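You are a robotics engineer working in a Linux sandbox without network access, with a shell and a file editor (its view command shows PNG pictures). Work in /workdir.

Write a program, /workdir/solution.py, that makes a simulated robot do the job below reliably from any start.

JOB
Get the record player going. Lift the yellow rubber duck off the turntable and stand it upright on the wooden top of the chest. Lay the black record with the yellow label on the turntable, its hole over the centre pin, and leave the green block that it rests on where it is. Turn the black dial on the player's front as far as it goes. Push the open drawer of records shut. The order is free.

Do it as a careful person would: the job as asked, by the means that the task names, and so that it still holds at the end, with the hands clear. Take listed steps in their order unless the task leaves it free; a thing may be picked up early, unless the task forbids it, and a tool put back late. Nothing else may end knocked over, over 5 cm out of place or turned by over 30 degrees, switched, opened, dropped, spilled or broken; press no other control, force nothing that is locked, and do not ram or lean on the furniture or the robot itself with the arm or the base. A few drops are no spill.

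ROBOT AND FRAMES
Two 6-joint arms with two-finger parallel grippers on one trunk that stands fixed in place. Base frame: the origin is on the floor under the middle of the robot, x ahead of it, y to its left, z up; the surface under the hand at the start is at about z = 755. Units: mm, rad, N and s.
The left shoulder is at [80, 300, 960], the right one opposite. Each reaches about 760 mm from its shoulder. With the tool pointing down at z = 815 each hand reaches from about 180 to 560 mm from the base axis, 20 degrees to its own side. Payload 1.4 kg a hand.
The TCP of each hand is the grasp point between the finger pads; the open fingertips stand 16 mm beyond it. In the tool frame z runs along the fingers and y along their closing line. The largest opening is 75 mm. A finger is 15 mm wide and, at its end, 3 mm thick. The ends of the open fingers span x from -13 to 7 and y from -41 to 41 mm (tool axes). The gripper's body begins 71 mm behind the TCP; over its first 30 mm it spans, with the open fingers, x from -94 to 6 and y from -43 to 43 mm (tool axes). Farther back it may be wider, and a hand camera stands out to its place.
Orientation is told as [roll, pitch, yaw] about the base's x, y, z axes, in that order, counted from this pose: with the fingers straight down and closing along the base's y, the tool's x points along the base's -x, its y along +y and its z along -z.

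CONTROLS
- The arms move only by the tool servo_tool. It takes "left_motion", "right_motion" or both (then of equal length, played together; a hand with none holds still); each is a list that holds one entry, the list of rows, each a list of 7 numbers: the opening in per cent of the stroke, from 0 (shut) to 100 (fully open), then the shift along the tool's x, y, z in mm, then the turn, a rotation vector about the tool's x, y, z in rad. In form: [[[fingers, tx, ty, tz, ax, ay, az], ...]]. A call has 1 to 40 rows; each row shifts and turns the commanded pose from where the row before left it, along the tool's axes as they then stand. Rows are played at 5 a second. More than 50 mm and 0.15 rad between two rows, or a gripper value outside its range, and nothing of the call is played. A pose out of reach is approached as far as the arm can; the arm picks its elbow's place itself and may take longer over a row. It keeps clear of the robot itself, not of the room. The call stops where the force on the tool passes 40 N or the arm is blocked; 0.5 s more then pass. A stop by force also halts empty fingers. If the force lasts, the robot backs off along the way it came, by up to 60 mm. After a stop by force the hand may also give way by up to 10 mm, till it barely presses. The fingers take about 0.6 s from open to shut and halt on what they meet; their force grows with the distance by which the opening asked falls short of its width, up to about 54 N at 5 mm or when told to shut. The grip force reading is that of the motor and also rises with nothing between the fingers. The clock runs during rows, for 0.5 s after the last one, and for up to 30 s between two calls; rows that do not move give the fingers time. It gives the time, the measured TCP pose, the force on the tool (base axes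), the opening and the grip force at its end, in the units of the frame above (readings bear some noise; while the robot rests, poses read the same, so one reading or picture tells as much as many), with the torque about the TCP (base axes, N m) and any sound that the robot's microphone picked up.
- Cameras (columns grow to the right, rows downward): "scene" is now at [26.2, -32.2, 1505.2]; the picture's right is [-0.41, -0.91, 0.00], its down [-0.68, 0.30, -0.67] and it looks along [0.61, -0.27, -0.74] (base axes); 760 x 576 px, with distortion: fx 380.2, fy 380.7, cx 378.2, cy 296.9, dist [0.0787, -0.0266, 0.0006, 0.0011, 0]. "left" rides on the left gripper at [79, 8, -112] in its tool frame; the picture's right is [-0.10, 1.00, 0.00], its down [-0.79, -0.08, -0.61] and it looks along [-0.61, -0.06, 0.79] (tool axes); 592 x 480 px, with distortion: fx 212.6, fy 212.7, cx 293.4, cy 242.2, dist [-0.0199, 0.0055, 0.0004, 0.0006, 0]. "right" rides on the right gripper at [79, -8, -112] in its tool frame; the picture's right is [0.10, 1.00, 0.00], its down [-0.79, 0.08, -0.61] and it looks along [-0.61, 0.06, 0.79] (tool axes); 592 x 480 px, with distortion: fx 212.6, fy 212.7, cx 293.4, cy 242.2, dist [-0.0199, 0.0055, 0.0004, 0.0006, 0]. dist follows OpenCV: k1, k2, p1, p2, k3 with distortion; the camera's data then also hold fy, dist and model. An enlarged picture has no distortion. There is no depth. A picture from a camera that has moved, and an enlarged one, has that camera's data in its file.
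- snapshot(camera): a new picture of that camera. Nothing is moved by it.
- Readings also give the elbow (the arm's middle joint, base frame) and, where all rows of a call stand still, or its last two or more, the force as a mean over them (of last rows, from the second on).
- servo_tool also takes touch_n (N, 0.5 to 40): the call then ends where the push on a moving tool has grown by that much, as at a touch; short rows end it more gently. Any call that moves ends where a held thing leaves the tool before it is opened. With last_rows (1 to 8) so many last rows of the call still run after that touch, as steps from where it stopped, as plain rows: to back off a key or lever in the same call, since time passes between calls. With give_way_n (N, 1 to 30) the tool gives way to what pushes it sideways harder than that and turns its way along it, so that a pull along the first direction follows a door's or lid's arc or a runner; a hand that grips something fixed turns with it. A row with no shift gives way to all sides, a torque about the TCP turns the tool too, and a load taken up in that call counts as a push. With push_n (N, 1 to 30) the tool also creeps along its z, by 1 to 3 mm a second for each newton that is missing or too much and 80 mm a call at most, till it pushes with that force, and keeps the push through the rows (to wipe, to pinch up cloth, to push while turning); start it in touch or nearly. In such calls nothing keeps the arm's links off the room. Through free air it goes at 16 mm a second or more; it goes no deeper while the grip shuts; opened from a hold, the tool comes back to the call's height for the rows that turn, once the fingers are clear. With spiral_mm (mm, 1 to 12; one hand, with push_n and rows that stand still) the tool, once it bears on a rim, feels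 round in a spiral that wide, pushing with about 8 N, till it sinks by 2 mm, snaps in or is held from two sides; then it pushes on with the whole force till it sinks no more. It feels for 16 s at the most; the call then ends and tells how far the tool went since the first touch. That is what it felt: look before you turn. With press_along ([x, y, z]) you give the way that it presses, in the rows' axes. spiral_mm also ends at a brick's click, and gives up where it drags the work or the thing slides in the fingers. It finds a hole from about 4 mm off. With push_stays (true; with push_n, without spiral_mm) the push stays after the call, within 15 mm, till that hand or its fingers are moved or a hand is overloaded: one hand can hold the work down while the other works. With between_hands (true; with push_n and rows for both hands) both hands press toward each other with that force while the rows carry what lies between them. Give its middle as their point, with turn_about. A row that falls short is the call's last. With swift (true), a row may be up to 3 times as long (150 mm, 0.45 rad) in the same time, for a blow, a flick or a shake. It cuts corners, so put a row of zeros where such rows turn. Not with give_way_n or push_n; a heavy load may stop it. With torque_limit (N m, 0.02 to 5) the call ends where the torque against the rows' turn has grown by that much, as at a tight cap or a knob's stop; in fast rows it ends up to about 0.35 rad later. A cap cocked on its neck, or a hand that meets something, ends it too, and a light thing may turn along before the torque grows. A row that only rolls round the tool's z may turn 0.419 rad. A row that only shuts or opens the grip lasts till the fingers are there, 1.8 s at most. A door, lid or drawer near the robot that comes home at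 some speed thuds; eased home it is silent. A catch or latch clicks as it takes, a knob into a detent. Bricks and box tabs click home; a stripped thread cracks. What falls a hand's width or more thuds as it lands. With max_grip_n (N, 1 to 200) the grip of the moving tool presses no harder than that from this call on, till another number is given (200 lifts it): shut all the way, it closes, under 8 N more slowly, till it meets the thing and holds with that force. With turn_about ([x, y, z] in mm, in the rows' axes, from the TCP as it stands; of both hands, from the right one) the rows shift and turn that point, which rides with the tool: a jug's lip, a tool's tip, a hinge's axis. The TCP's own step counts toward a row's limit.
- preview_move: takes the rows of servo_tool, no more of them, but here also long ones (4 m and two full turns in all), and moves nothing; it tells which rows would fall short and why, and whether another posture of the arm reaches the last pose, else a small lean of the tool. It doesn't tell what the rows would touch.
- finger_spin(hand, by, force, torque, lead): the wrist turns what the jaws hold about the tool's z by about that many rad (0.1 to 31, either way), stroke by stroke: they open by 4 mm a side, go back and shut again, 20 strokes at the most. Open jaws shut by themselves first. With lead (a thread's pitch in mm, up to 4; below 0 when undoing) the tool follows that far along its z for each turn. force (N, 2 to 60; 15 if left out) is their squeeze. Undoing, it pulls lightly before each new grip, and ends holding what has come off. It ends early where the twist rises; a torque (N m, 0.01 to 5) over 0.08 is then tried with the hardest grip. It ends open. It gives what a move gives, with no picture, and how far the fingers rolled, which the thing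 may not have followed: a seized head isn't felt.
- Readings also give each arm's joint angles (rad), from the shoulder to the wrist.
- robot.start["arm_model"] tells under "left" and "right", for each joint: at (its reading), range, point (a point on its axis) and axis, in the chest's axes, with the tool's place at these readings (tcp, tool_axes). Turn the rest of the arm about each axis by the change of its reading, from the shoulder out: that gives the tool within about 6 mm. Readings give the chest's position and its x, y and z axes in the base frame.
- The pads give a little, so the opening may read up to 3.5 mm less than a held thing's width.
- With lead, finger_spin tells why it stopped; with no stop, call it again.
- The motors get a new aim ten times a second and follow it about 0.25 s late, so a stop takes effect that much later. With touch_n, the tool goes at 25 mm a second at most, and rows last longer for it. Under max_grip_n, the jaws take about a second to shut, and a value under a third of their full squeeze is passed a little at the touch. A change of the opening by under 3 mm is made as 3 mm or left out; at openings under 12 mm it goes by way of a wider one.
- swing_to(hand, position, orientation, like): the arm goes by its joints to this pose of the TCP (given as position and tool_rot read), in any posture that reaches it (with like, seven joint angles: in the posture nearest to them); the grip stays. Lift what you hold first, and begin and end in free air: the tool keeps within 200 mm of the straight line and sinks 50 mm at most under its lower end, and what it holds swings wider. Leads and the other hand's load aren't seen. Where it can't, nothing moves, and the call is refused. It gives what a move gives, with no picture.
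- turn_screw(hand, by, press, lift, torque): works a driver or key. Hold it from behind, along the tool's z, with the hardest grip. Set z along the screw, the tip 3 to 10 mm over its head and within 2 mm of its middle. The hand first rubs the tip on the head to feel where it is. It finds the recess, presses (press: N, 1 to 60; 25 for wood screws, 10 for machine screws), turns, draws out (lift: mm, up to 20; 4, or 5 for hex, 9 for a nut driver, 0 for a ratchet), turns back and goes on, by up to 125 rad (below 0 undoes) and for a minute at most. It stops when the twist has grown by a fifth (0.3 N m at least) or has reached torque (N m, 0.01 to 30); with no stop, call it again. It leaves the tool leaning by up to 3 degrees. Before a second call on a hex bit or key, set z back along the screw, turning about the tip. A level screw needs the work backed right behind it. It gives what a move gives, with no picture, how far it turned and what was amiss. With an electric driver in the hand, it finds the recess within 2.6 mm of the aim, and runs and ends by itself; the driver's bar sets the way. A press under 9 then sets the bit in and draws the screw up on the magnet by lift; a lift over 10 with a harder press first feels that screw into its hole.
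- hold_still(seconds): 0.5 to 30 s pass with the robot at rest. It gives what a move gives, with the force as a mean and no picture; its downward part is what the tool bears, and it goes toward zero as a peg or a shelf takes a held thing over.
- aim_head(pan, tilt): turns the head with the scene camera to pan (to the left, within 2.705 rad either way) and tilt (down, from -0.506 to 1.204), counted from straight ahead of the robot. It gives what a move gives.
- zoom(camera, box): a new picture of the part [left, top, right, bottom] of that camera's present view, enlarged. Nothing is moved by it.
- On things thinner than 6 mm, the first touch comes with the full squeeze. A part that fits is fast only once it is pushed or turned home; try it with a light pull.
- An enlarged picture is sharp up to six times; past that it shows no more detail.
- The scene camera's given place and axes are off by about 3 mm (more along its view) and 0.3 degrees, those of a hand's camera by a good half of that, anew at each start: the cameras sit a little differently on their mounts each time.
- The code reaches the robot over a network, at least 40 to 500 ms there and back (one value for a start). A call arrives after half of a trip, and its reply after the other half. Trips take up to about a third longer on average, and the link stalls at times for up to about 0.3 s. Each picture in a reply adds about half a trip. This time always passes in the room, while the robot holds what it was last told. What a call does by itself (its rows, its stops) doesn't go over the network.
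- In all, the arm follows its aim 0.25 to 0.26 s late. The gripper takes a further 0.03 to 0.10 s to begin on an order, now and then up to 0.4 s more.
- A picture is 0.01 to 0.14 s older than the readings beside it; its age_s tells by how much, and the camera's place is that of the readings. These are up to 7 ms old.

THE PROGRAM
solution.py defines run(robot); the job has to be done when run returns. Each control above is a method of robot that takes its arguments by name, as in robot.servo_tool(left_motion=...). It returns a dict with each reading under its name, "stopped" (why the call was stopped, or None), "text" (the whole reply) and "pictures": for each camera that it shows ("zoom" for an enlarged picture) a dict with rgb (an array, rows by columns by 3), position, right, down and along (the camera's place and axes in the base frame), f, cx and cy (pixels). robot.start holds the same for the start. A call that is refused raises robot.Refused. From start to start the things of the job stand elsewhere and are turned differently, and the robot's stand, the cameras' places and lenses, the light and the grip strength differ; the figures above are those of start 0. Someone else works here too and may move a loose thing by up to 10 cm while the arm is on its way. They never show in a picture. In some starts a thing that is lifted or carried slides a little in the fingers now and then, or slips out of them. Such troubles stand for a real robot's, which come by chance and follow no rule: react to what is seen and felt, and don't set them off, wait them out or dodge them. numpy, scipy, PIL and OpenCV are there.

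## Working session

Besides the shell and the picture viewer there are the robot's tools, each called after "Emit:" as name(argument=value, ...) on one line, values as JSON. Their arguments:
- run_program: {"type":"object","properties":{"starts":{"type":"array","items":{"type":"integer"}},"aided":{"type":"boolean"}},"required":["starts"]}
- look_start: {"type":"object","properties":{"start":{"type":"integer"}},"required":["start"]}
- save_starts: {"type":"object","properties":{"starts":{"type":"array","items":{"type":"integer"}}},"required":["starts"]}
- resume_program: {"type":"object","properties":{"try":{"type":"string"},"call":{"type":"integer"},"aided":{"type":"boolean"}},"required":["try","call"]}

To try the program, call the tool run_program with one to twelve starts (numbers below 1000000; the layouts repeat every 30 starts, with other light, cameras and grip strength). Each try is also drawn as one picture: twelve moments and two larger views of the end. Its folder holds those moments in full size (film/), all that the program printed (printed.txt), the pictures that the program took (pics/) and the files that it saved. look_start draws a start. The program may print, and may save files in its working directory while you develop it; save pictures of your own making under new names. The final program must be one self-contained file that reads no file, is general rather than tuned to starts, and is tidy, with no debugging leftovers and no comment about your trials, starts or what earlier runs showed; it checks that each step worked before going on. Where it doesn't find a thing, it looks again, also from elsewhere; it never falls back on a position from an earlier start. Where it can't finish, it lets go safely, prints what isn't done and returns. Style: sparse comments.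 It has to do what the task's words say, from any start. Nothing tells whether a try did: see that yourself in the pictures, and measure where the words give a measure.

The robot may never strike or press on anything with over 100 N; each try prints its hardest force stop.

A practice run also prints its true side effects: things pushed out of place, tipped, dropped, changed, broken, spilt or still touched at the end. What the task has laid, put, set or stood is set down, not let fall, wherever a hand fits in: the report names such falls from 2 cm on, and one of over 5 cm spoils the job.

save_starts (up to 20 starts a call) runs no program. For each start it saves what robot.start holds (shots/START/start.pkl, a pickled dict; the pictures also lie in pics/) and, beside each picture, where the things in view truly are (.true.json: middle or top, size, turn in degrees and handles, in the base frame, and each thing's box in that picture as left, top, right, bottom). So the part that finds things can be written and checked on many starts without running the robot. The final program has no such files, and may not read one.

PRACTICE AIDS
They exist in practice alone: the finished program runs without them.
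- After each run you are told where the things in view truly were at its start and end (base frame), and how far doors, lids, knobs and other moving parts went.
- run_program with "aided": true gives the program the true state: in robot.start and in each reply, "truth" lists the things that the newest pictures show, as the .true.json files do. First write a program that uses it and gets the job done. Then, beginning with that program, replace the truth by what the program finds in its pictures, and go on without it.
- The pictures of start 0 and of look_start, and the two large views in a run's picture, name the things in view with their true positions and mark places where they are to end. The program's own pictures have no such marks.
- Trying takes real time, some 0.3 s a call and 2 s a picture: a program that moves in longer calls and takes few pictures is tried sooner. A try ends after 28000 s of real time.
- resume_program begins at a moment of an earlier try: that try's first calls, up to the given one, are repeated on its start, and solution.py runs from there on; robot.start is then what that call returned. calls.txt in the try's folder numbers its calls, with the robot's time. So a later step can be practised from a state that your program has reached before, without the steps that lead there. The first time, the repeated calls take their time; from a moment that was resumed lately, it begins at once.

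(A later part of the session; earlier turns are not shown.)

View /workdir/dev/m0.jpg

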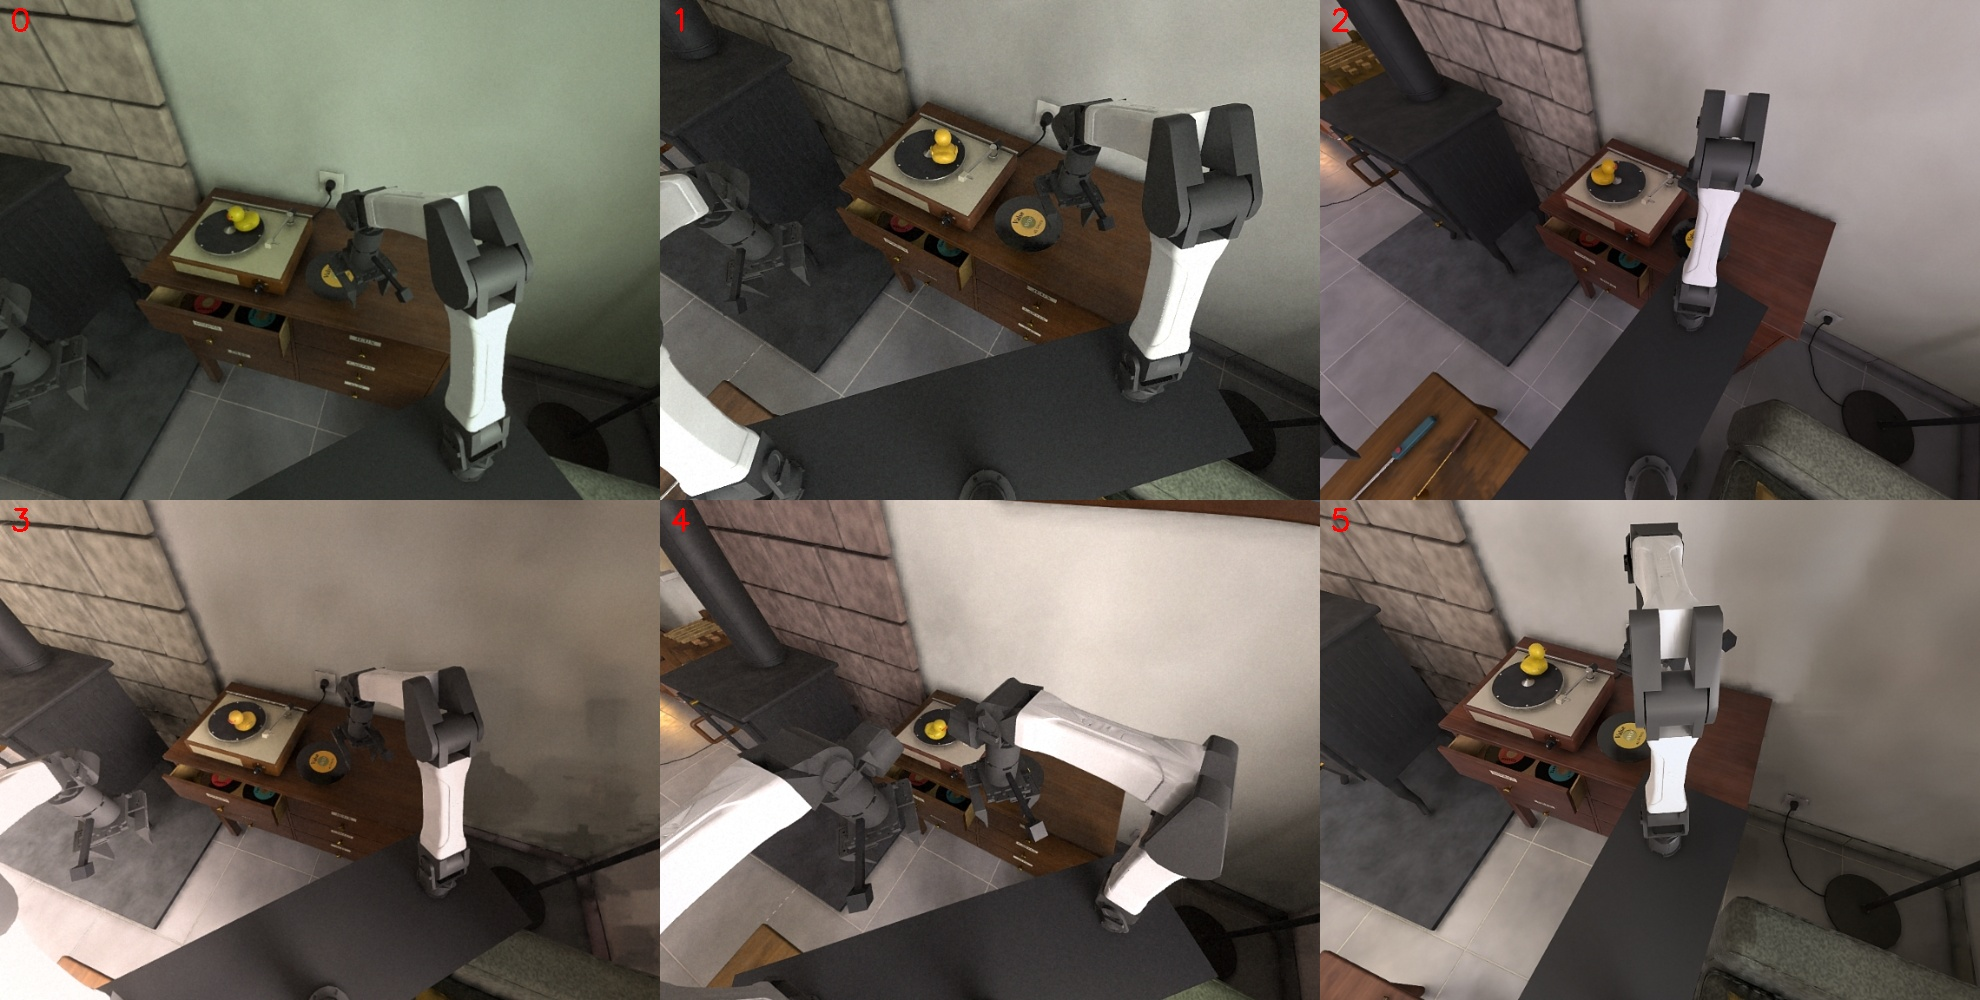

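View /workdir/dev/m1.jpg

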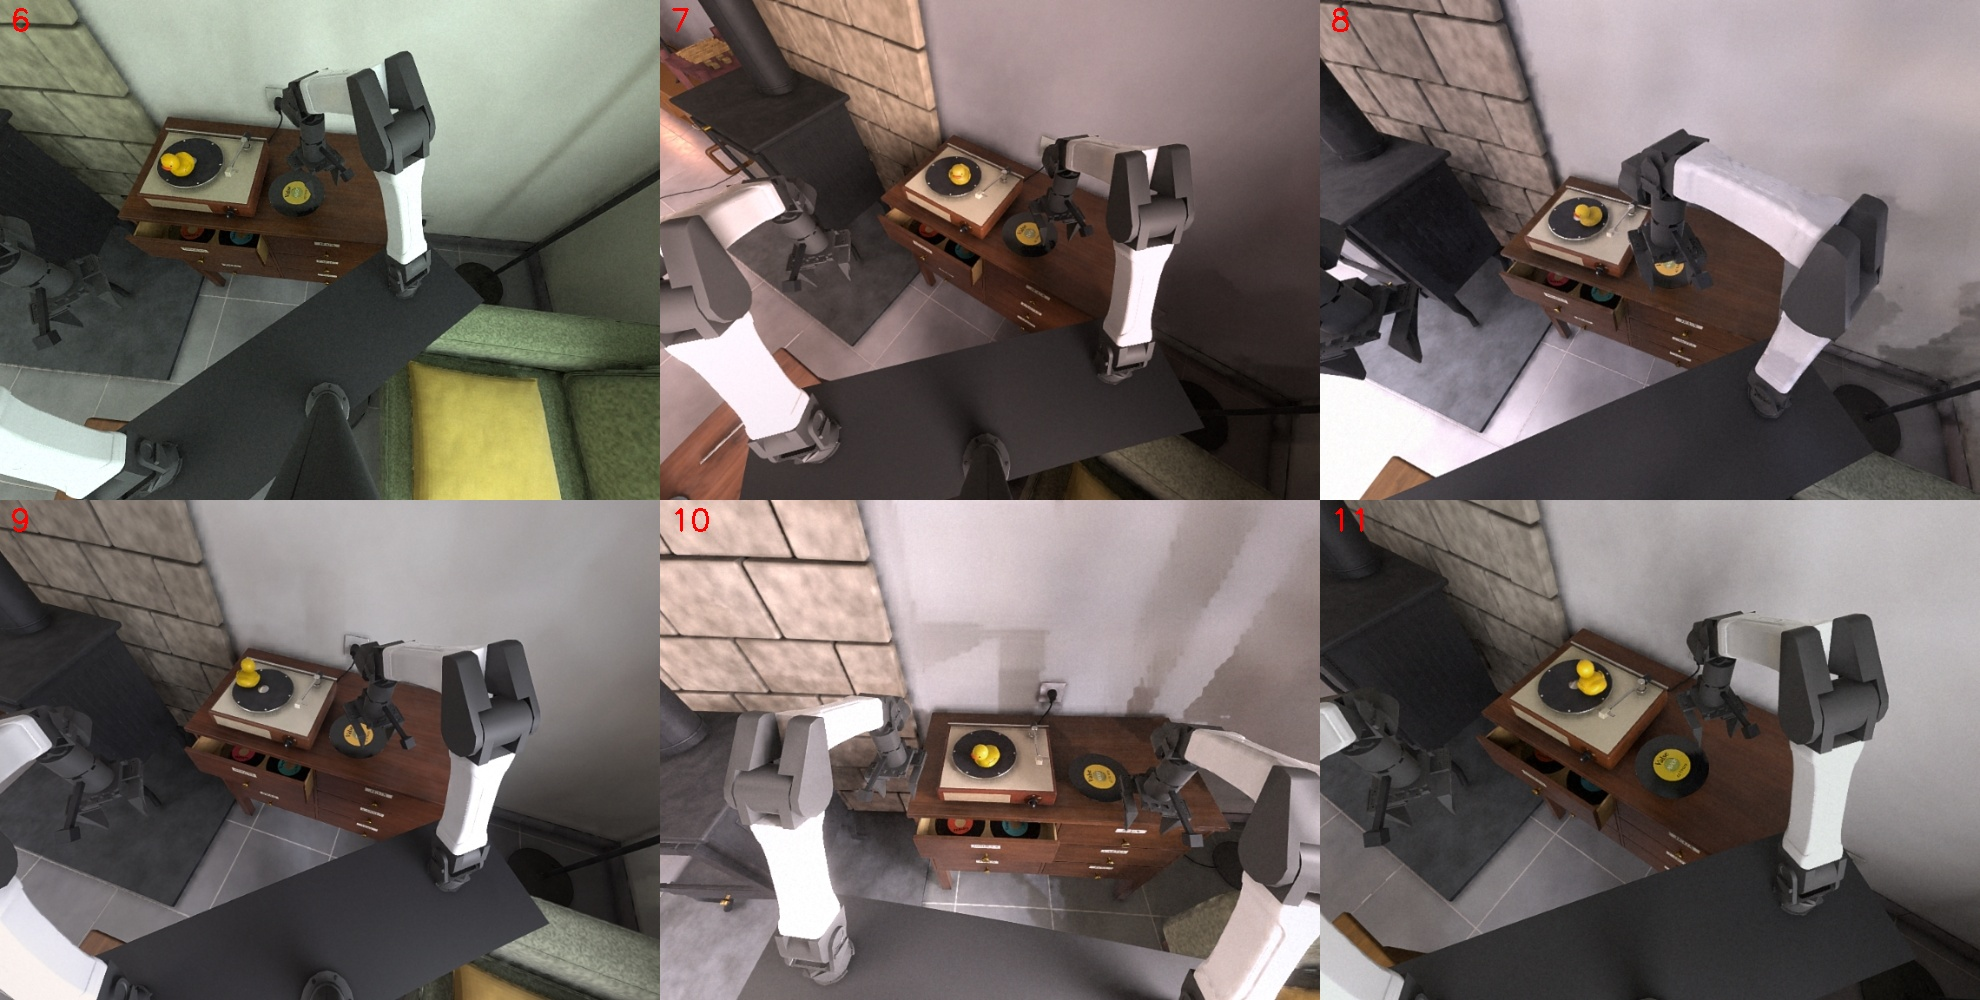

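View /workdir/dev/m4.jpg

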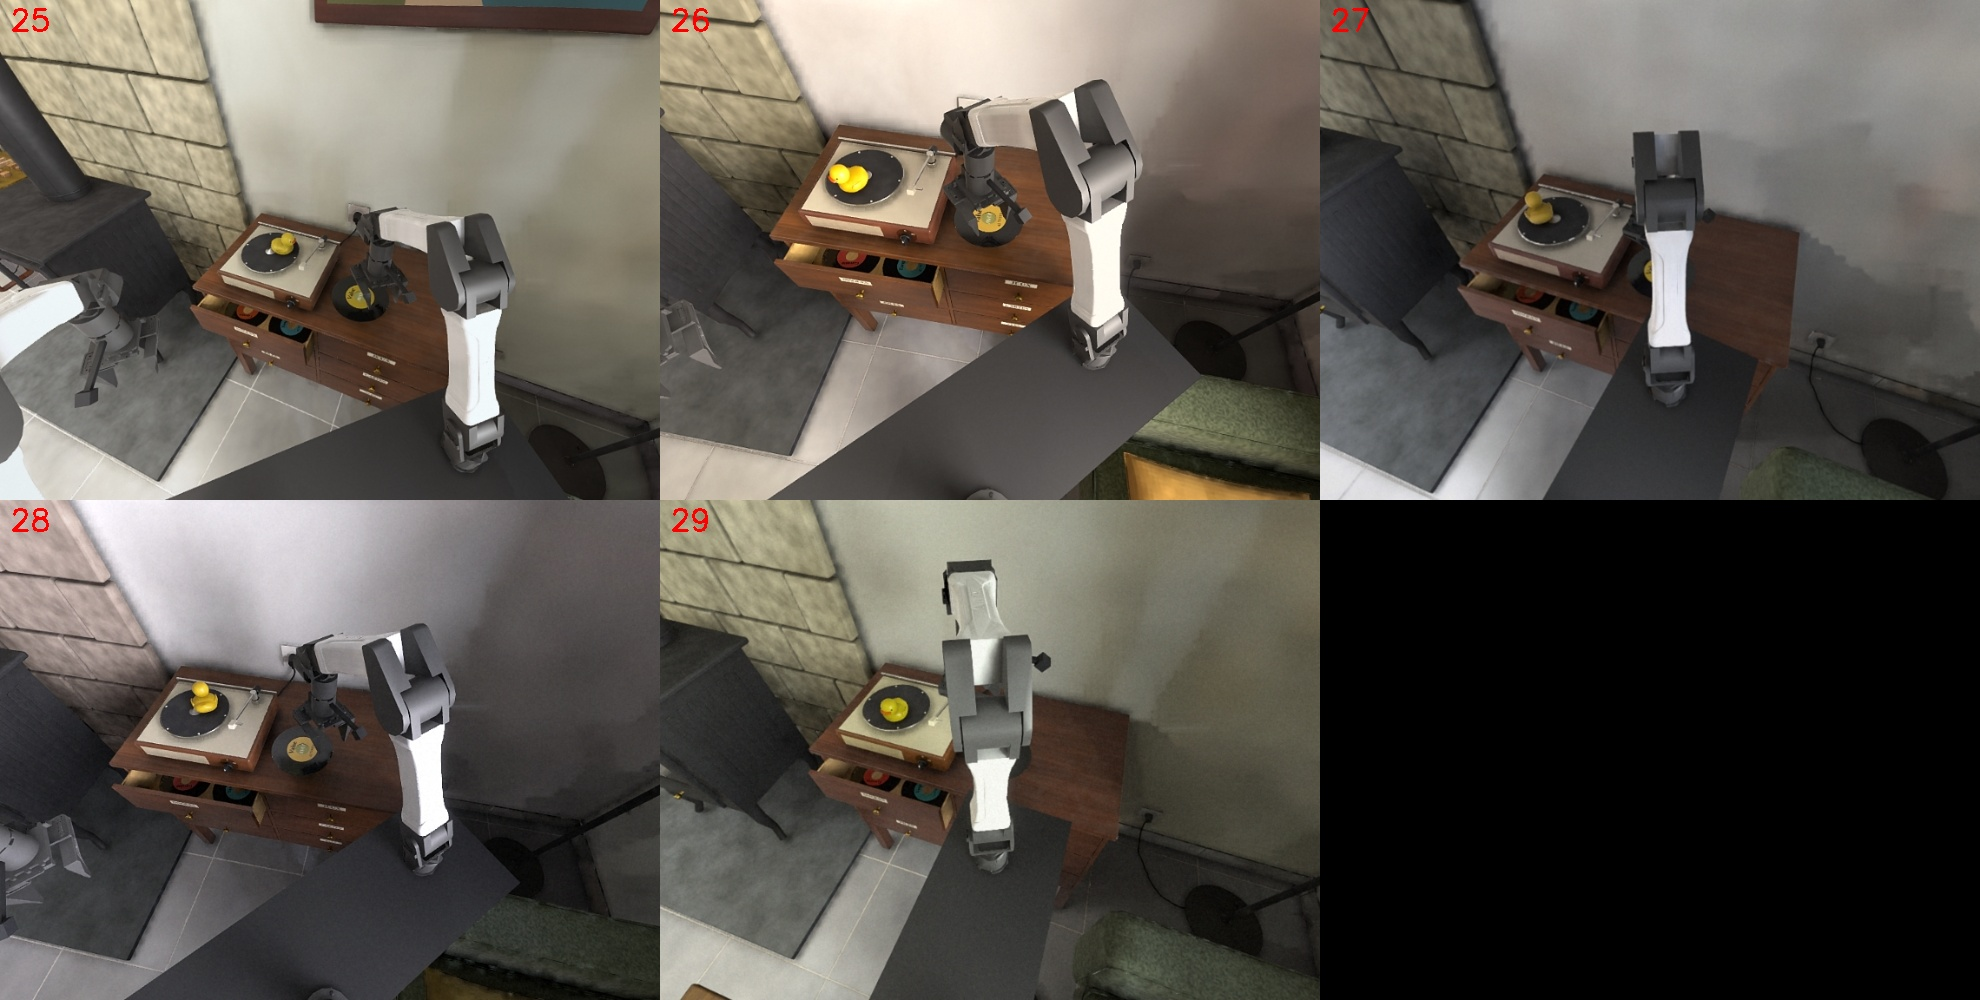

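```bash
cd /workdir; cat > dev/truth.py <<'E'
import json,pickle,os,numpy as np
def truth(s):
    T={}
    for c in ('left','right','scene'):
        for t in json.load(open(f'/workdir/shots/{s}/pics/000_{c}.true.json'))['things']: T[t['name']]=t
    return T
def start(s): return pickle.load(open(f'/workdir/shots/{s}/start.pkl','rb'))
ss=sorted(int(x) for x in os.listdir('/workdir/shots'))
def frame(T):
    # origin: under the turntable centre on chest top; u to the right seen from the front; v into the chest
    a=np.array(T['records drawer']['axis']); 
    d=np.array(T['record player dial']['handles'][0]); r=np.array(T['valse record']['centre']); h=np.array(T['records drawer']['handles'][0])
    yaw=np.radians(T['block of soap']['yaw'])
    v=np.array([np.cos(yaw),np.sin(yaw),0]); u=np.array([v[1],-v[0],0])
    o=d+u*(-106.5)+v*153.; o[2]=d[2]-40
    return o,u,v
if __name__=='__main__':
  for s in ss:
    T=truth(s); o,u,v=frame(T)
    f=lambda p: np.round([(np.array(p)-o)@u,(np.array(p)-o)@v,p[2]-o[2]]).astype(int).tolist()
    out=[s]
    for n,k in (('music chest top','top'),('record player','centre'),('turntable','top'),('rubber duck','centre'),('valse record','centre'),('tone arm pivot','centre')):
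        out.append(f(T[n][k]) if n in T else None)
    out.append(f(T['records drawer']['handles'][0]))
    out.append(('RS',f([60,-300,960]),'LS',f([60,300,960])))
    print(*out)
E
python3 dev/truth.py; python3 -c "
import sys; sys.path.insert(0,'dev')
from truth import *
for s in (1,2,10):
  for n,t in truth(s).items():
    if 'cord' in n and 'player' in n or 'plug' in n or 'snuff' in n or 'tone' in n: print(s,t)
"
```

```text
0 [193, 57, 0] [3, 1, 42] [-38, 2, 84] [-1, 25, 121] [302, -61, 61] [118, 85, 99] [-25, -249, -125] ('RS', [603, -424, 205], 'LS', [137, -801, 205])
1 {'name': 'record player dial', 'centre': [548.0, -42.0, 792.0], 'handles': [[543.0, -36.0, 792.0]], 'moves': 'turns', 'axis': [0.71, -0.7, 0.0], 'pivot': [556.0, -49.0, 792.0], 'now': 0.0, 'shut_open': [0.0, 60.0], 'box': [325, 247, 337, 262]}
1 {'name': 'tone arm', 'centre': [667.0, -172.0, 866.0], 'handles': [[633.0, -138.0, 878.0]], 'moves': 'turns', 'axis': [-0.7, -0.71, 0.0], 'pivot': [706.0, -210.0, 856.0], 'now': -13.6, 'shut_open': [-14.0, 0.0], 'box': [343, 160, 394, 210]}
1 {'name': 'tone arm pivot', 'centre': [706.0, -210.0, 851.0], 'handles': [[706.0, -210.0, 856.0]], 'moves': 'turns', 'axis': [0.0, 0.0, -1.0], 'pivot': [706.0, -210.0, 842.0], 'now': 0.0, 'shut_open': [0.0, 36.0], 'box': [379, 166, 388, 180]}
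1 {'name': 'record player cord', 'centre': [776.0, -316.0, 769.0], 'corners': [[776.0, -226.0, 768.0], [766.0, -220.0, 777.0], [779.0, -392.0, 810.0], [779.0, -392.0, 810.0]], 'top_z': 824.0, 'box': [411, 150, 444, 182]}
1 {'name': 'record player plug', 'centre': [789.0, -396.0, 852.0], 'size': [36.0, 36.0, 51.0], 'yaw': -134.0, 'tilt': 90, 'foot_top_z': [834.0, 870.0], 'box': [437, 128, 453, 150]}
1 {'name': 'record player', 'centre': [726.0, -68.0, 794.0], 'size': [340.0, 270.0, 85.0], 'yaw': -134.0, 'tilt': 0, 'foot_top_z': [752.0, 837.0], 'box': [235, 128, 412, 267]}
2 {'name': 'record player dial', 'centre': [348.0, -431.0, 799.0], 'handles': [[347.0, -424.0, 799.0]], 'moves': 'turns', 'axis': [0.09, -1.0, 0.0], 'pivot': [349.0, -441.0, 799.0], 'now': 0.0, 'shut_open': [0.0, 60.0], 'box': [352, 268, 362, 279]}
2 {'name': 'tone arm', 'centre': [355.0, -607.0, 874.0], 'handles': [[350.0, -559.0, 886.0]], 'moves': 'turns', 'axis': [-1.0, -0.09, 0.0], 'pivot': [360.0, -661.0, 863.0], 'now': -13.8, 'shut_open': [-14.0, 0.0], 'box': [369, 195, 412, 237]}
2 {'name': 'tone arm pivot', 'centre': [360.0, -661.0, 858.0], 'handles': [[360.0, -661.0, 863.0]], 'moves': 'turns', 'axis': [0.0, 0.0, -1.0], 'pivot': [360.0, -661.0, 849.0], 'now': -0.0, 'shut_open': [0.0, 36.0], 'box': [399, 199, 407, 212]}
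2 {'name': 'record player cord', 'centre': [345.0, -788.0, 776.0], 'corners': [[403.0, -719.0, 776.0], [400.0, -708.0, 784.0], [298.0, -847.0, 818.0], [298.0, -847.0, 818.0]], 'top_z': 831.0}
2 {'name': 'record player plug', 'centre': [303.0, -857.0, 859.0], 'size': [36.0, 36.0, 51.0], 'yaw': -175.0, 'tilt': 90, 'foot_top_z': [841.0, 878.0]}
2 {'name': 'record player', 'centre': [466.0, -566.0, 802.0], 'size': [340.0, 270.0, 85.0], 'yaw': -175.0, 'tilt': 0, 'foot_top_z': [759.0, 844.0], 'box': [278, 169, 424, 285]}
2 {'name': 'candle snuffer', 'centre': [440.0, 324.0, 477.0], 'size': [217.0, 34.0, 33.0], 'yaw': 100.0, 'tilt': 1, 'foot_top_z': [459.0, 495.0], 'handles': [[452.0, 262.0, 471.0]], 'box': [107, 482, 183, 582]}
10 {'name': 'record player dial', 'centre': [475.0, -48.0, 803.0], 'handles': [[468.0, -49.0, 803.0]], 'moves': 'turns', 'axis': [0.99, 0.11, 0.0], 'pivot': [485.0, -47.0, 803.0], 'now': 0.0, 'shut_open': [0.0, 60.0], 'box': [424, 343, 435, 356]}
10 {'name': 'record player', 'centre': [608.0, 72.0, 806.0], 'size': [340.0, 270.0, 85.0], 'yaw': -84.0, 'tilt': 0, 'foot_top_z': [763.0, 848.0], 'box': [319, 256, 457, 351]}
10 {'name': 'tone arm', 'centre': [651.0, -39.0, 878.0], 'handles': [[603.0, -44.0, 889.0]], 'moves': 'turns', 'axis': [0.11, -0.99, 0.0], 'pivot': [705.0, -33.0, 867.0], 'now': -13.6, 'shut_open': [-14.0, 0.0], 'box': [426, 255, 448, 305]}
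10 {'name': 'tone arm pivot', 'centre': [705.0, -33.0, 862.0], 'handles': [[705.0, -33.0, 867.0]], 'moves': 'turns', 'axis': [0.0, 0.0, -1.0], 'pivot': [705.0, -33.0, 853.0], 'now': 0.0, 'shut_open': [0.0, 36.0], 'box': [427, 260, 435, 271]}Traceback (most recent call last):
  File "/workdir/dev/truth.py", line 23, in <module>
    out.append(f(T[n][k]) if n in T else None)
                 ~~~~^^^
KeyError: 'top'
```

```bash
cd /workdir; cat > solution.py <<'E'
import numpy as np, cv2, pickle
def proj(p, P):
    d=np.asarray(P,float)-p['position']
    x,y=d@p['right']/(d@p['along']),d@p['down']/(d@p['along'])
    r=x*x+y*y; k=p.get('dist',[0]*5)
    s=1+k[0]*r+k[1]*r*r
    return np.array([p['cx']+p['f']*x*s,p['cy']+p.get('fy',p['f'])*y*s])
def run(robot):
    T={t['name']:t for t in robot.start['truth']}
    p=robot.start['pictures']['scene']
    for n,h in (('record player',80),('record player dial',25),('valse record',45),('rubber duck',40),('records drawer',90)):
        c=proj(p,T[n]['centre'])
        r=robot.zoom(camera='scene',box=[int(c[0]-h),int(c[1]-h),int(c[0]+h),int(c[1]+h)])
        z=r['pictures']['zoom']
        print(n,{k:(v.shape if k=='rgb' else v) for k,v in z.items()})
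        print(r['text'])
    r=robot.zoom(camera='left',box=[200,150,400,350]);print(r['text']); print(r['pictures']['zoom']['rgb'].shape)
    r=robot.preview_move(right_motion=[[[100,0,0,-100,0,0,0],[100,0,0,0,0,-1.2,0],[100,0,0,600,0,0,0]]]); print(r)
    r=robot.servo_tool(right_motion=[[[100,0,0,-30,0,0,0]]*3]); print(r['text'], r['pictures'].keys(), r.keys())
    r=robot.hold_still(seconds=1); print(r['text'], r['pictures'].keys())
    r=robot.aim_head(pan=0,tilt=0.8); print(r['text'], r['pictures'].keys())
    r=robot.snapshot(camera='right'); print(r['text'], r['pictures'].keys())
    print(dir(robot))
E
```

```text
(no output)
```

Emit:
run_program(starts=[10], aided=true)

```text
start 10: the program ran to its end; ended at 6 s after 11 calls; force stops 0; side effects: none; picture: runs/003_start10/film.png
truly, at the start (base frame, mm): rubber duck middle [567.0, 104.0, 885.0], turned 138.0 degrees; music chest top top [687.0, -111.0, 763.0], turned -84.0 degrees; valse record middle [581.0, -233.0, 824.0], turned 6.0 degrees; turntable top [604.0, 112.0, 847.0], turned -84.0 degrees; record player dial middle [475.0, -48.0, 803.0], turned to 0.0 degrees (shut 0.0, open 60.0); records drawer middle [547.0, 91.0, 635.0], slid to 70.0 (shut 0.0, open 299.0); block of soap middle [581.0, -233.0, 793.0], turned 6.0 degrees; turntable middle [604.0, 112.0, 842.0], turned to 0.0 degrees (shut 0.0, open 360.0); record player middle [608.0, 72.0, 806.0], turned -84.0 degrees; gavotte record middle [487.0, 180.0, 599.0], turned 108.0 degrees; tone arm middle [651.0, -39.0, 878.0], turned to -13.6 degrees (shut -14.0, open 0.0); cards drawer middle [663.0, -330.0, 635.0], slid to 0.0 (shut 0.0, open 299.0); tone arm pivot middle [705.0, -33.0, 862.0], turned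 to 0.0 degrees (shut 0.0, open 36.0); tango record middle [508.0, -9.0, 599.0], turned 14.0 degrees
truly, at the end (base frame, mm): rubber duck middle [567.0, 104.0, 885.0], turned 138.0 degrees; music chest top top [687.0, -111.0, 763.0], turned -84.0 degrees; valse record middle [581.0, -233.0, 824.0], turned 6.0 degrees; turntable top [604.0, 112.0, 847.0], turned -84.0 degrees; record player dial middle [475.0, -48.0, 803.0], turned to 0.0 degrees (shut 0.0, open 60.0); records drawer middle [547.0, 91.0, 635.0], slid to 70.0 (shut 0.0, open 299.0); block of soap middle [581.0, -233.0, 793.0], turned 6.0 degrees; turntable middle [604.0, 112.0, 842.0], turned to 0.0 degrees (shut 0.0, open 360.0); record player middle [608.0, 72.0, 806.0], turned -84.0 degrees; gavotte record middle [487.0, 180.0, 599.0], turned 108.0 degrees; tone arm middle [651.0, -39.0, 878.0], turned to -13.6 degrees (shut -14.0, open 0.0); tone arm pivot middle [705.0, -33.0, 862.0], turned to 0.0 degrees (shut 0.0, open 36.0); cards drawer middle [663.0, -330.0, 635.0], slid to 0.0 (shut 0.0, open 299.0); tango record middle [508.0, -9.0, 599.0], turned 14.0 degrees
truly, parts that move: record player dial turns from 0 (shut) to 60 (open) degrees: 0 at the start, 0 to 0 on the way, 0 at the end; records drawer slides from 0 (shut) to 299 (open) mm: 70 at the start, 70 to 70 on the way, 70 at the end; turntable turns from 0 (shut) to 360 (open) degrees: 0 at the start, 0 to 0 on the way, 0 at the end; tone arm turns from -14 (shut) to 0 (open) degrees: -13.6 at the start, -13.6 to -13.6 on the way, -13.6 at the end; cards drawer slides from 0 (shut) to 299 (open) mm: 0 at the start, 0 to 0 on the way, 0 at the end; tone arm pivot turns from 0 (shut) to 36 (open) degrees: 0 at the start,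 0 to 0 on the way, 0 at the end
(['stopped', 'text', 'time_s', 'left_position', 'left_tool_rot', 'left_contact_force', 'left_torque', 'left_width', 'left_grasp_force', 'left_joint angles', 'left_elbow', 'right_position', 'right_tool_rot', 'right_contact_force', 'right_torque', 'right_width', 'right_grasp_force', 'right_joint angles', 'right_elbow', "right joints allow a turn about the tool's z of", 'chest position', 'chest axes', 'head pan, tilt', 'truth', 'pictures'])
time_s: 4.3
left_position: [398.1, 302.3, 885.5]
left_tool_rot: [0.0, -0.005, 0.002]
left_contact_force: [-0.7, 0.2, 0.1]
left_mean force: [-0.14, 0.09, 0.0]
left_torque: [-0.02, -0.01, 0.0]
left_width: 74.9
left_grasp_force: 0.0
left_joint angles: [-0.007, 0.466, 0.0, 1.627, 1.045, 1.571, -0.005]
left_elbow: [199.1, 301.1, 1195.9]
right_position: [396.4, -299.0, 967.8]
right_tool_rot: [-0.009, 0.01, 0.014]
right_contact_force: [0.1, 0.5, -1.6]
right_mean force: [-0.12, -0.25, -1.98]
right_torque: [0.0, -0.03, 0.0]
right_width: 74.9
right_grasp_force: 0.1
right_joint angles: [0.007, 0.433, 0.0, 1.347, 1.372, 1.58, -0.007]
right_elbow: [191.0, -299.1, 1199.9]
chest position: [-0.1, -0.0, 959.9]
chest axes: [[1.0, 0.0, 0.0], [0.0, 1.0, 0.0], [0.0, 0.0, 1.0]]
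head pan, tilt: [0.15, 0.867] dict_keys([])
time_s: 5.5
left_position: [398.1, 302.3, 885.5]
left_tool_rot: [0.0, -0.005, 0.002]
left_contact_force: [0.5, -0.6, 0.6]
left_torque: [-0.01, 0.0, 0.0]
left_width: 74.9
left_grasp_force: 0.1
left_joint angles: [-0.007, 0.466, 0.0, 1.627, 1.045, 1.571, -0.005]
left_elbow: [199.1, 301.1, 1195.9]
right_position: [396.4, -299.0, 967.8]
right_tool_rot: [-0.009, 0.01, 0.014]
right_contact_force: [0.5, 0.1, -2.0]
right_torque: [-0.02, -0.02, 0.01]
right_width: 74.9
right_grasp_force: 0.1
right_joint angles: [0.007, 0.433, 0.0, 1.347, 1.372, 1.58, -0.007]
right_elbow: [191.0, -299.1, 1199.9]
chest position: [-0.1, -0.0, 959.9]
chest axes: [[1.0, 0.0, 0.0], [0.0, 1.0, 0.0], [0.0, 0.0, 1.0]]
head pan, tilt: [0.0, 0.799] dict_keys([])
taken dict_keys(['right'])
['Refused', '__class__', '__copy__', '__deepcopy__', '__delattr__', '__dict__', '__dir__', '__doc__', '__eq__', '__firstlineno__', '__format__', '__ge__', '__getattr__', '__getattribute__', '__getstate__', '__gt__', '__hash__', '__init__', '__init_subclass__', '__le__', '__lt__', '__module__', '__ne__', '__new__', '__reduce__', '__reduce_ex__', '__repr__', '__setattr__', '__sizeof__', '__static_attributes__', '__str__', '__subclasshook__', '__weakref__', '_answer', '_n', 'start']
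```

```bash
cd /workdir; sed -i "s/if n in T else None/if k in T.get(n,{}) else None/; s/for t in json.load(open(f'\/workdir\/shots\/{s}\/pics\/000_{c}.true.json'))\['things'\]: T\[t\['name'\]\]=t/for t in json.load(open(f'\/workdir\/shots\/{s}\/pics\/000_{c}.true.json'))['things']: T.setdefault(t['name'],{}).update(t)/; s/o=d+u\*(-106.5)+v\*153./o=d+u*(-144.5)+v*155./" dev/truth.py; python3 dev/truth.py; ls -R runs/003_start10; head -c 5000 runs/003_start10/printed.txt; cat runs/003_start10/calls.txt | cut -c1-300
```

```text
0 [231, 55, 0] [41, -1, 42] [0, 0, 84] [37, 23, 121] [340, -63, 61] [156, 83, 99] [13, -251, -125] ('RS', [641, -426, 205], 'LS', [175, -803, 205])
1 [232, 56, 0] [40, -1, 42] [1, 0, 84] [48, 6, 122] [341, -63, 61] [156, 83, 99] [13, -251, -124] ('RS', [670, -319, 208], 'LS', [238, -736, 208])
2 [227, 57, 1] [38, -3, 43] [-2, -4, 84] [-32, -22, 123] [338, -61, 61] [152, 82, 99] [13, -254, -124] ('RS', [420, -304, 201], 'LS', [367, -901, 201])
3 [231, 55, 0] [41, -1, 43] [0, -1, 84] [40, -21, 122] [340, -63, 61] [156, 83, 99] [13, -252, -124] ('RS', [689, -325, 201], 'LS', [243, -727, 201])
4 [231, 56, 0] None None [20, -48, 122] [340, -63, 61] None [13, -252, -124] ('RS', [663, -344, 210], 'LS', [217, -745, 210])
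5 [227, 57, 0] None [-2, -3, 84] [-4, 54, 122] [339, -60, 61] [152, 83, 99] [13, -253, -124] ('RS', [523, -316, 209], 'LS', [481, -914, 209])
6 [228, 56, 0] [38, -3, 42] [-1, -4, 84] [-10, -44, 122] [339, -62, 61] [153, 82, 99] [14, -254, -124] ('RS', [655, -340, 207], 'LS', [209, -742, 207])
7 [231, 55, 0] [41, -1, 42] [2, -1, 84] [38, -11, 122] [340, -64, 61] [157, 83, 99] [13, -251, -124] ('RS', [665, -319, 197], 'LS', [241, -743, 197])
8 [229, 57, 0] None None [44, -9, 122] [339, -60, 61] None [14, -252, -124] ('RS', [638, -346, 210], 'LS', [192, -747, 210])
9 [230, 56, 0] [41, -1, 42] [0, 0, 84] [-54, 12, 121] [340, -62, 61] [155, 83, 99] [13, -251, -125] ('RS', [610, -391, 202], 'LS', [143, -768, 202])
10 [229, 56, 0] [39, -3, 43] [-1, -3, 84] [3, -41, 122] [339, -62, 61] [153, 82, 99] [13, -254, -124] ('RS', [351, -587, 197], 'LS', [-245, -524, 197])
11 [231, 55, 0] [41, -2, 42] [1, -2, 84] [46, 14, 121] [340, -64, 61] [157, 82, 99] [13, -252, -125] ('RS', [664, -196, 202], 'LS', [287, -663, 202])
12 [228, 57, 0] [38, -2, 42] [-2, -3, 84] [12, 34, 122] [339, -60, 61] [152, 83, 99] [14, -253, -125] ('RS', [636, -367, 195], 'LS', [184, -761, 195])
13 [229, 56, 0] [39, -2, 42] [0, -2, 84] [-37, -1, 122] [339, -62, 61] [154, 84, 99] [14, -252, -124] ('RS', [629, -375, 204], 'LS', [183, -777, 204])
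14 None [39, -2, 43] [-1, -2, 84] [-7, 43, 122] [339, -61, 61] [154, 83, 99] [14, -253, -124] ('RS', [596, -342, 201], 'LS', [179, -774, 201])
15 [231, 56, 0] [41, -1, 42] [1, -1, 84] [-37, -4, 122] [340, -63, 61] [156, 83, 99] [13, -252, -125] ('RS', [414, -323, 205], 'LS', [352, -920, 205])
16 None [40, -1, 42] [0, -1, 84] [47, 20, 122] [340, -63, 61] [156, 84, 99] [12, -251, -124] ('RS', [626, -326, 203], 'LS', [248, -793, 203])
17 [231, 56, 0] [41, 0, 42] [0, 0, 84] [22, -27, 122] [340, -63, 61] [156, 83, 99] [13, -251, -124] ('RS', [675, -384, 203], 'LS', [215, -769, 203])
18 [229, 56, 0] [39, -2, 42] [-1, -2, 84] [-8, 40, 122] [339, -61, 61] [153, 83, 99] [14, -253, -124] ('RS', [384, -300, 210], 'LS', [321, -897, 210])
20 [231, 55, 0] [41, -2, 42] [1, -2, 84] [37, -43, 121] [340, -63, 61] [156, 83, 99] [13, -252, -125] ('RS', [613, -398, 194], 'LS', [167, -800, 194])
21 [229, 56, 0] [39, -2, 42] [-1, -2, 84] [-21, -32, 122] [339, -61, 61] [153, 83, 99] [14, -253, -124] ('RS', [450, -336, 194], 'LS', [388, -933, 194])
22 [231, 56, 0] [41, -1, 43] [1, -1, 84] [55, 12, 122] [340, -63, 61] [156, 83, 99] [13, -252, -124] ('RS', [664, -330, 201], 'LS', [247, -761, 201])
23 [230, 56, 1] [40, -1, 43] [0, -1, 84] [38, 7, 122] [340, -62, 61] [156, 84, 99] [13, -252, -124] ('RS', [631, -337, 209], 'LS', [199, -754, 209])
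24 None [41, -2, 42] [0, -1, 84] [-8, -49, 122] [340, -63, 61] None [13, -252, -124] ('RS', [584, -383, 204], 'LS', [206, -850, 204])
25 [230, 56, 0] [40, -2, 42] [-1, -1, 84] [45, 19, 122] [339, -63, 61] [155, 83, 99] [12, -252, -124] ('RS', [620, -363, 193], 'LS', [153, -741, 193])
26 None [38, -3, 42] [-2, -3, 84] [-17, -44, 122] [339, -61, 61] [152, 83, 99] [14, -253, -124] ('RS', [588, -365, 206], 'LS', [156, -782, 206])
27 [230, 55, 1] [39, -2, 43] [-1, -2, 84] [-37, -12, 123] [339, -62, 61] [155, 83, 99] [14, -253, -124] ('RS', [445, -352, 200], 'LS', [372, -948, 200])
28 [230, 56, 0] [40, -2, 43] [-1, -2, 84] [26, 22, 122] [339, -63, 61] [155, 83, 99] [13, -252, -124] ('RS', [660, -323, 208], 'LS', [228, -740, 208])
29 [231, 55, 1] [41, -1, 43] [1, -2, 84] [20, -44, 122] [340, -64, 61] [156, 83, 99] [13, -252, -124] ('RS', [412, -361, 210], 'LS', [392, -961, 210])
runs/003_start10:
calls.txt
film
film.png
pics
printed.txt
solution.py

runs/003_start10/film:
00_0s.png
01_0s.png
02_0s.png
03_6s.png
04_6s.png
05_6s.png
06_6s.png
07_6s.png
08_6s.png
09_6s.png
10_6s.png
11_6s.png

runs/003_start10/pics:
000_left.json
000_left.png
000_right.json
000_right.png
000_scene.json
000_scene.png
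001_zoom.json
001_zoom.png
002_zoom.json
002_zoom.png
003_zoom.json
003_zoom.png
004_zoom.json
004_zoom.png
005_zoom.json
005_zoom.png
006_zoom.json
006_zoom.png
012_right.json
012_right.png
record player {'position': array([  30.4,   11.6, 1502.5]), 'right': array([ 0.1502, -0.9887,  0.    ]), 'down': array([-0.7542, -0.1146, -0.6466]), 'along': array([ 0.6393,  0.0971, -0.7628]), 'f': 1190.5, 'cx': 345.2, 'cy': 280.0, 'age_s': 0.034, 'rgb': (575, 760, 3)}
3.61 times; it has an f, cx and cy of its own
record player dial {'position': array([  30.4,   11.6, 1502.5]), 'right': array([ 0.1502, -0.9887,  0.    ]), 'down': array([-0.7542, -0.1146, -0.6466]), 'along': array([ 0.6393,  0.0971, -0.7628]), 'f': 3814.4, 'cx': -204.9, 'cy': -288.9, 'age_s': 0.044, 'rgb': (575, 760, 3)}
11.58 times; it has an f, cx and cy of its own
valse record {'position': array([  30.4,   11.6, 1502.5]), 'right': array([ 0.1502, -0.9887,  0.    ]), 'down': array([-0.7542, -0.1146, -0.6466]), 'along': array([ 0.6393,  0.0971, -0.7628]), 'f': 2124.0, 'cx': -430.5, 'cy': 159.2, 'age_s': 0.04, 'rgb': (575, 760, 3)}
6.45 times; it has an f, cx and cy of its own
rubber duck {'position': array([  30.4,   11.6, 1502.5]), 'right': array([ 0.1502, -0.9887,  0.    ]), 'down': array([-0.7542, -0.1146, -0.6466]), 'along': array([ 0.6393,  0.0971, -0.7628]), 'f': 2372.7, 'cx': 417.3, 'cy': 336.9, 'age_s': 0.017, 'rgb': (575, 760, 3)}
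7.20 times; it has an f, cx and cy of its own
records drawer {'position': array([  30.4,   11.6, 1502.5]), 'right': array([ 0.1502, -0.9887,  0.    ]), 'down': array([-0.7542, -0.1146, -0.6466]), 'along': array([ 0.6393,  0.0971, -0.7628]), 'f': 1065.4, 'cx': 384.0, 'cy': 118.9, 'age_s': 0.023, 'rgb': (575, 760, 3)}
3.23 times; it has an f, cx and cy of its own
2.40 times; it has an f, cx and cy of its own
(483, 592, 3)
{'stopped': None, 'text': 'right hand would fall short: row 3 (row 3: the arm is stretched; short by 163.0 mm and 0.0 rad; no clear posture reaches the last pose from here)', 'right hand would fall short': 'row 3 (row 3: the arm is stretched; short by 163.0 mm and 0.0 rad; no clear posture reaches the last pose from here)', 'truth': [{'name': 'rubber duck', 'centre': [567.0, 104.0, 885.0], 'size': [86.0, 68.0, 75.0], 'yaw': 138.0, 'tilt': 1, 'foot_top_z': [847.0, 924.0]}, {'name': 'music chest top', 'top': [687.0, -111.0, 763.0], 'size': [876.0, 420.0], 'yaw': -84.0}, {'name': 'valse record', 'centre': [581.0, -233.0, 824.0], 'size': [175.0, 175.0, 2.0], 'yaw': 6.0, 'tilt': 0, 'foot_top_z': [823.0, 825.0]}, {'name': 'turntable', 'top': [604.0, 112.0, 847.0], 'size': [180.0, 180.0], 'yaw': -84.0}, {'name': 'record player dial', 'centre': [475.0, -48.0, 803.0], 'handles': [[468.0, -49.0, 803.0]], 'moves': 'turns', 'axis': [0.99, 0.11, 0.0], 'pivot': [485.0, -47.0, 803.0], 'now': 0.0, 'shut_open': [0.0, 60.0]}, {'name': 'records drawer', 'centre': [547.0, 91.0, 635.0], 'handles': [[356.0, 71.0, 639.0]], 'moves': 'slides', 'axis': [-0.99, -0.11, 0.0], 'now': 70.0, 'shut_open': [0.0, 299.0]}, {'name': 'block of soap', 'centre': [581.0, -233.0, 793.0], 'size': [65.0, 65.0, 60.0], 'yaw': 6.0, 'tilt': 0, 'foot_top_z': [763.0, 823.0]}, {'name': 'turntable', 'centre':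 [604.0, 112.0, 842.0], 'moves': 'turns', 'axis': [0.0, 0.0, -1.0], 'pivot': [604.0, 112.0, 843.0], 'now': 0.0, 'shut_open': [0.0, 360.0]}, {'name': 'record player', 'centre': [608.0, 72.0, 806.0], 'size': [340.0, 270.0, 85.0], 'yaw': -84.0, 'tilt': 0, 'foot_top_z': [763.0, 848.0]}, {'name': 'gavotte record', 'centre': [487.0, 180.0, 599.0], 'size': [175.0, 175.0, 2.0], 'yaw': 108.0, 'tilt': 0, 'foot_top_z': [598.0, 600.0]}, {'name': 'tone arm', 'centre': [651.0, -39.0, 878.0], 'handles': [[603.0, -44.0, 889.0]], 'moves': 'turns', 'axis': [0.11, -0.99, 0.0], 'pivot': [705.0, -33.0, 867.0], 'now': -13.6, 'shut_open': [-14.0, 0.0]}, {'name': 'cards drawer', 'centre': [663.0, -330.0, 635.0], 'handles': [[473.0, -351.0, 639.0]], 'moves': 'slides', 'axis': [-0.99, -0.11, 0.0], 'now': 0.0, 'shut_open': [0.0, 299.0]}, {'name': 'tone arm pivot', 'centre': [705.0, -33.0, 862.0], 'handles': [[705.0, -33.0, 867.0]], 'moves': 'turns', 'axis': [0.0, 0.0, -1.0], 'pivot': [705.0, -33.0, 853.0], 'now': 0.0, 'shut_open': [0.0, 36.0]}, {'name': 'tango record', 'centre': [508.0, -9.0, 599.0], 'size': [175.0, 175.0, 2.0], 'yaw': 14.0, 'tilt': 0, 'foot_top_z': [598.0, 600.0]}], 'pictures': {}}
time_s: 2.7
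left_position: [398.1, 302.3, 885.5]
left_tool_rot: [0.0, -0.005, 0.002]
left_contact_force: [0.6, 0.7, 0.4]
left_torque: [-0.03, 0.01, -0.04]
left_width: 74.9
left_grasp_force: 0.0
left_joint angles: [-0.007, 0.466, 0.0, 1.627, 1.045, 1.571, -0.005]
left_elbow: [199.1, 301.1, 1195.9]
right_position: [396.3, -299.3, 967.8]
right_tool_rot: [-0.009, 0.01, 0.014]
right_contact_force: [-1.0, -0.3, -3.0]
right_torque: [0.03, -0.06, 0.02]
right_width: 74.9
right_grasp_force: 0.1
right_joint angles: [0.007, 0.433, 0.0, 1.347, 1.372, 1.58, -0.007]
right_elbow: [191.0, -299.1, 1199.9]
right joints allow a turn about the tool's z of: [2.094, -2.094]
chest position: [-0.1, -0.0, 959.9]
chest axes: [[1.0, 0.0, 0.0], [0.0, 1.0, 0.0], [0.0, 0.0, 1.0]]
head pan, tilt: [1 0.1 s zoom
2 0.3 s zoom
3 0.6 s zoom
4 0.8 s zoom
5 1.0 s zoom
6 1.2 s zoom
7 1.4 s preview_move
8 2.7 s servo_tool
9 4.3 s hold_still
10 5.5 s aim_head
11 5.7 s snapshot
```

```bash
cd /workdir; cat > dev/tile.py <<'E'
import sys,cv2,numpy as np
# tile.py out cols width files...
out,cols,w=sys.argv[1],int(sys.argv[2]),int(sys.argv[3]); fs=sys.argv[4:]
ims=[]
for f in fs:
    im=cv2.imread(f); h=int(w*0.8)
    s=min(w/im.shape[1],h/im.shape[0]); im=cv2.resize(im,None,fx=s,fy=s,interpolation=cv2.INTER_AREA if s<1 else cv2.INTER_CUBIC)
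    c=np.zeros((h,w,3),np.uint8); c[:im.shape[0],:im.shape[1]]=im[:h,:w]
    cv2.putText(c,'/'.join(f.split('/')[-3::2]),(4,h-6),0,0.45,(0,255,255),1); ims.append(c)
while len(ims)%cols: ims.append(ims[0]*0)
cv2.imwrite(out,np.vstack([np.hstack(ims[i:i+cols]) for i in range(0,len(ims),cols)]))
E
python3 dev/tile.py dev/t.jpg 3 660 runs/003_start10/pics/00[1-6]_zoom.png
```

```text
(no output)
```

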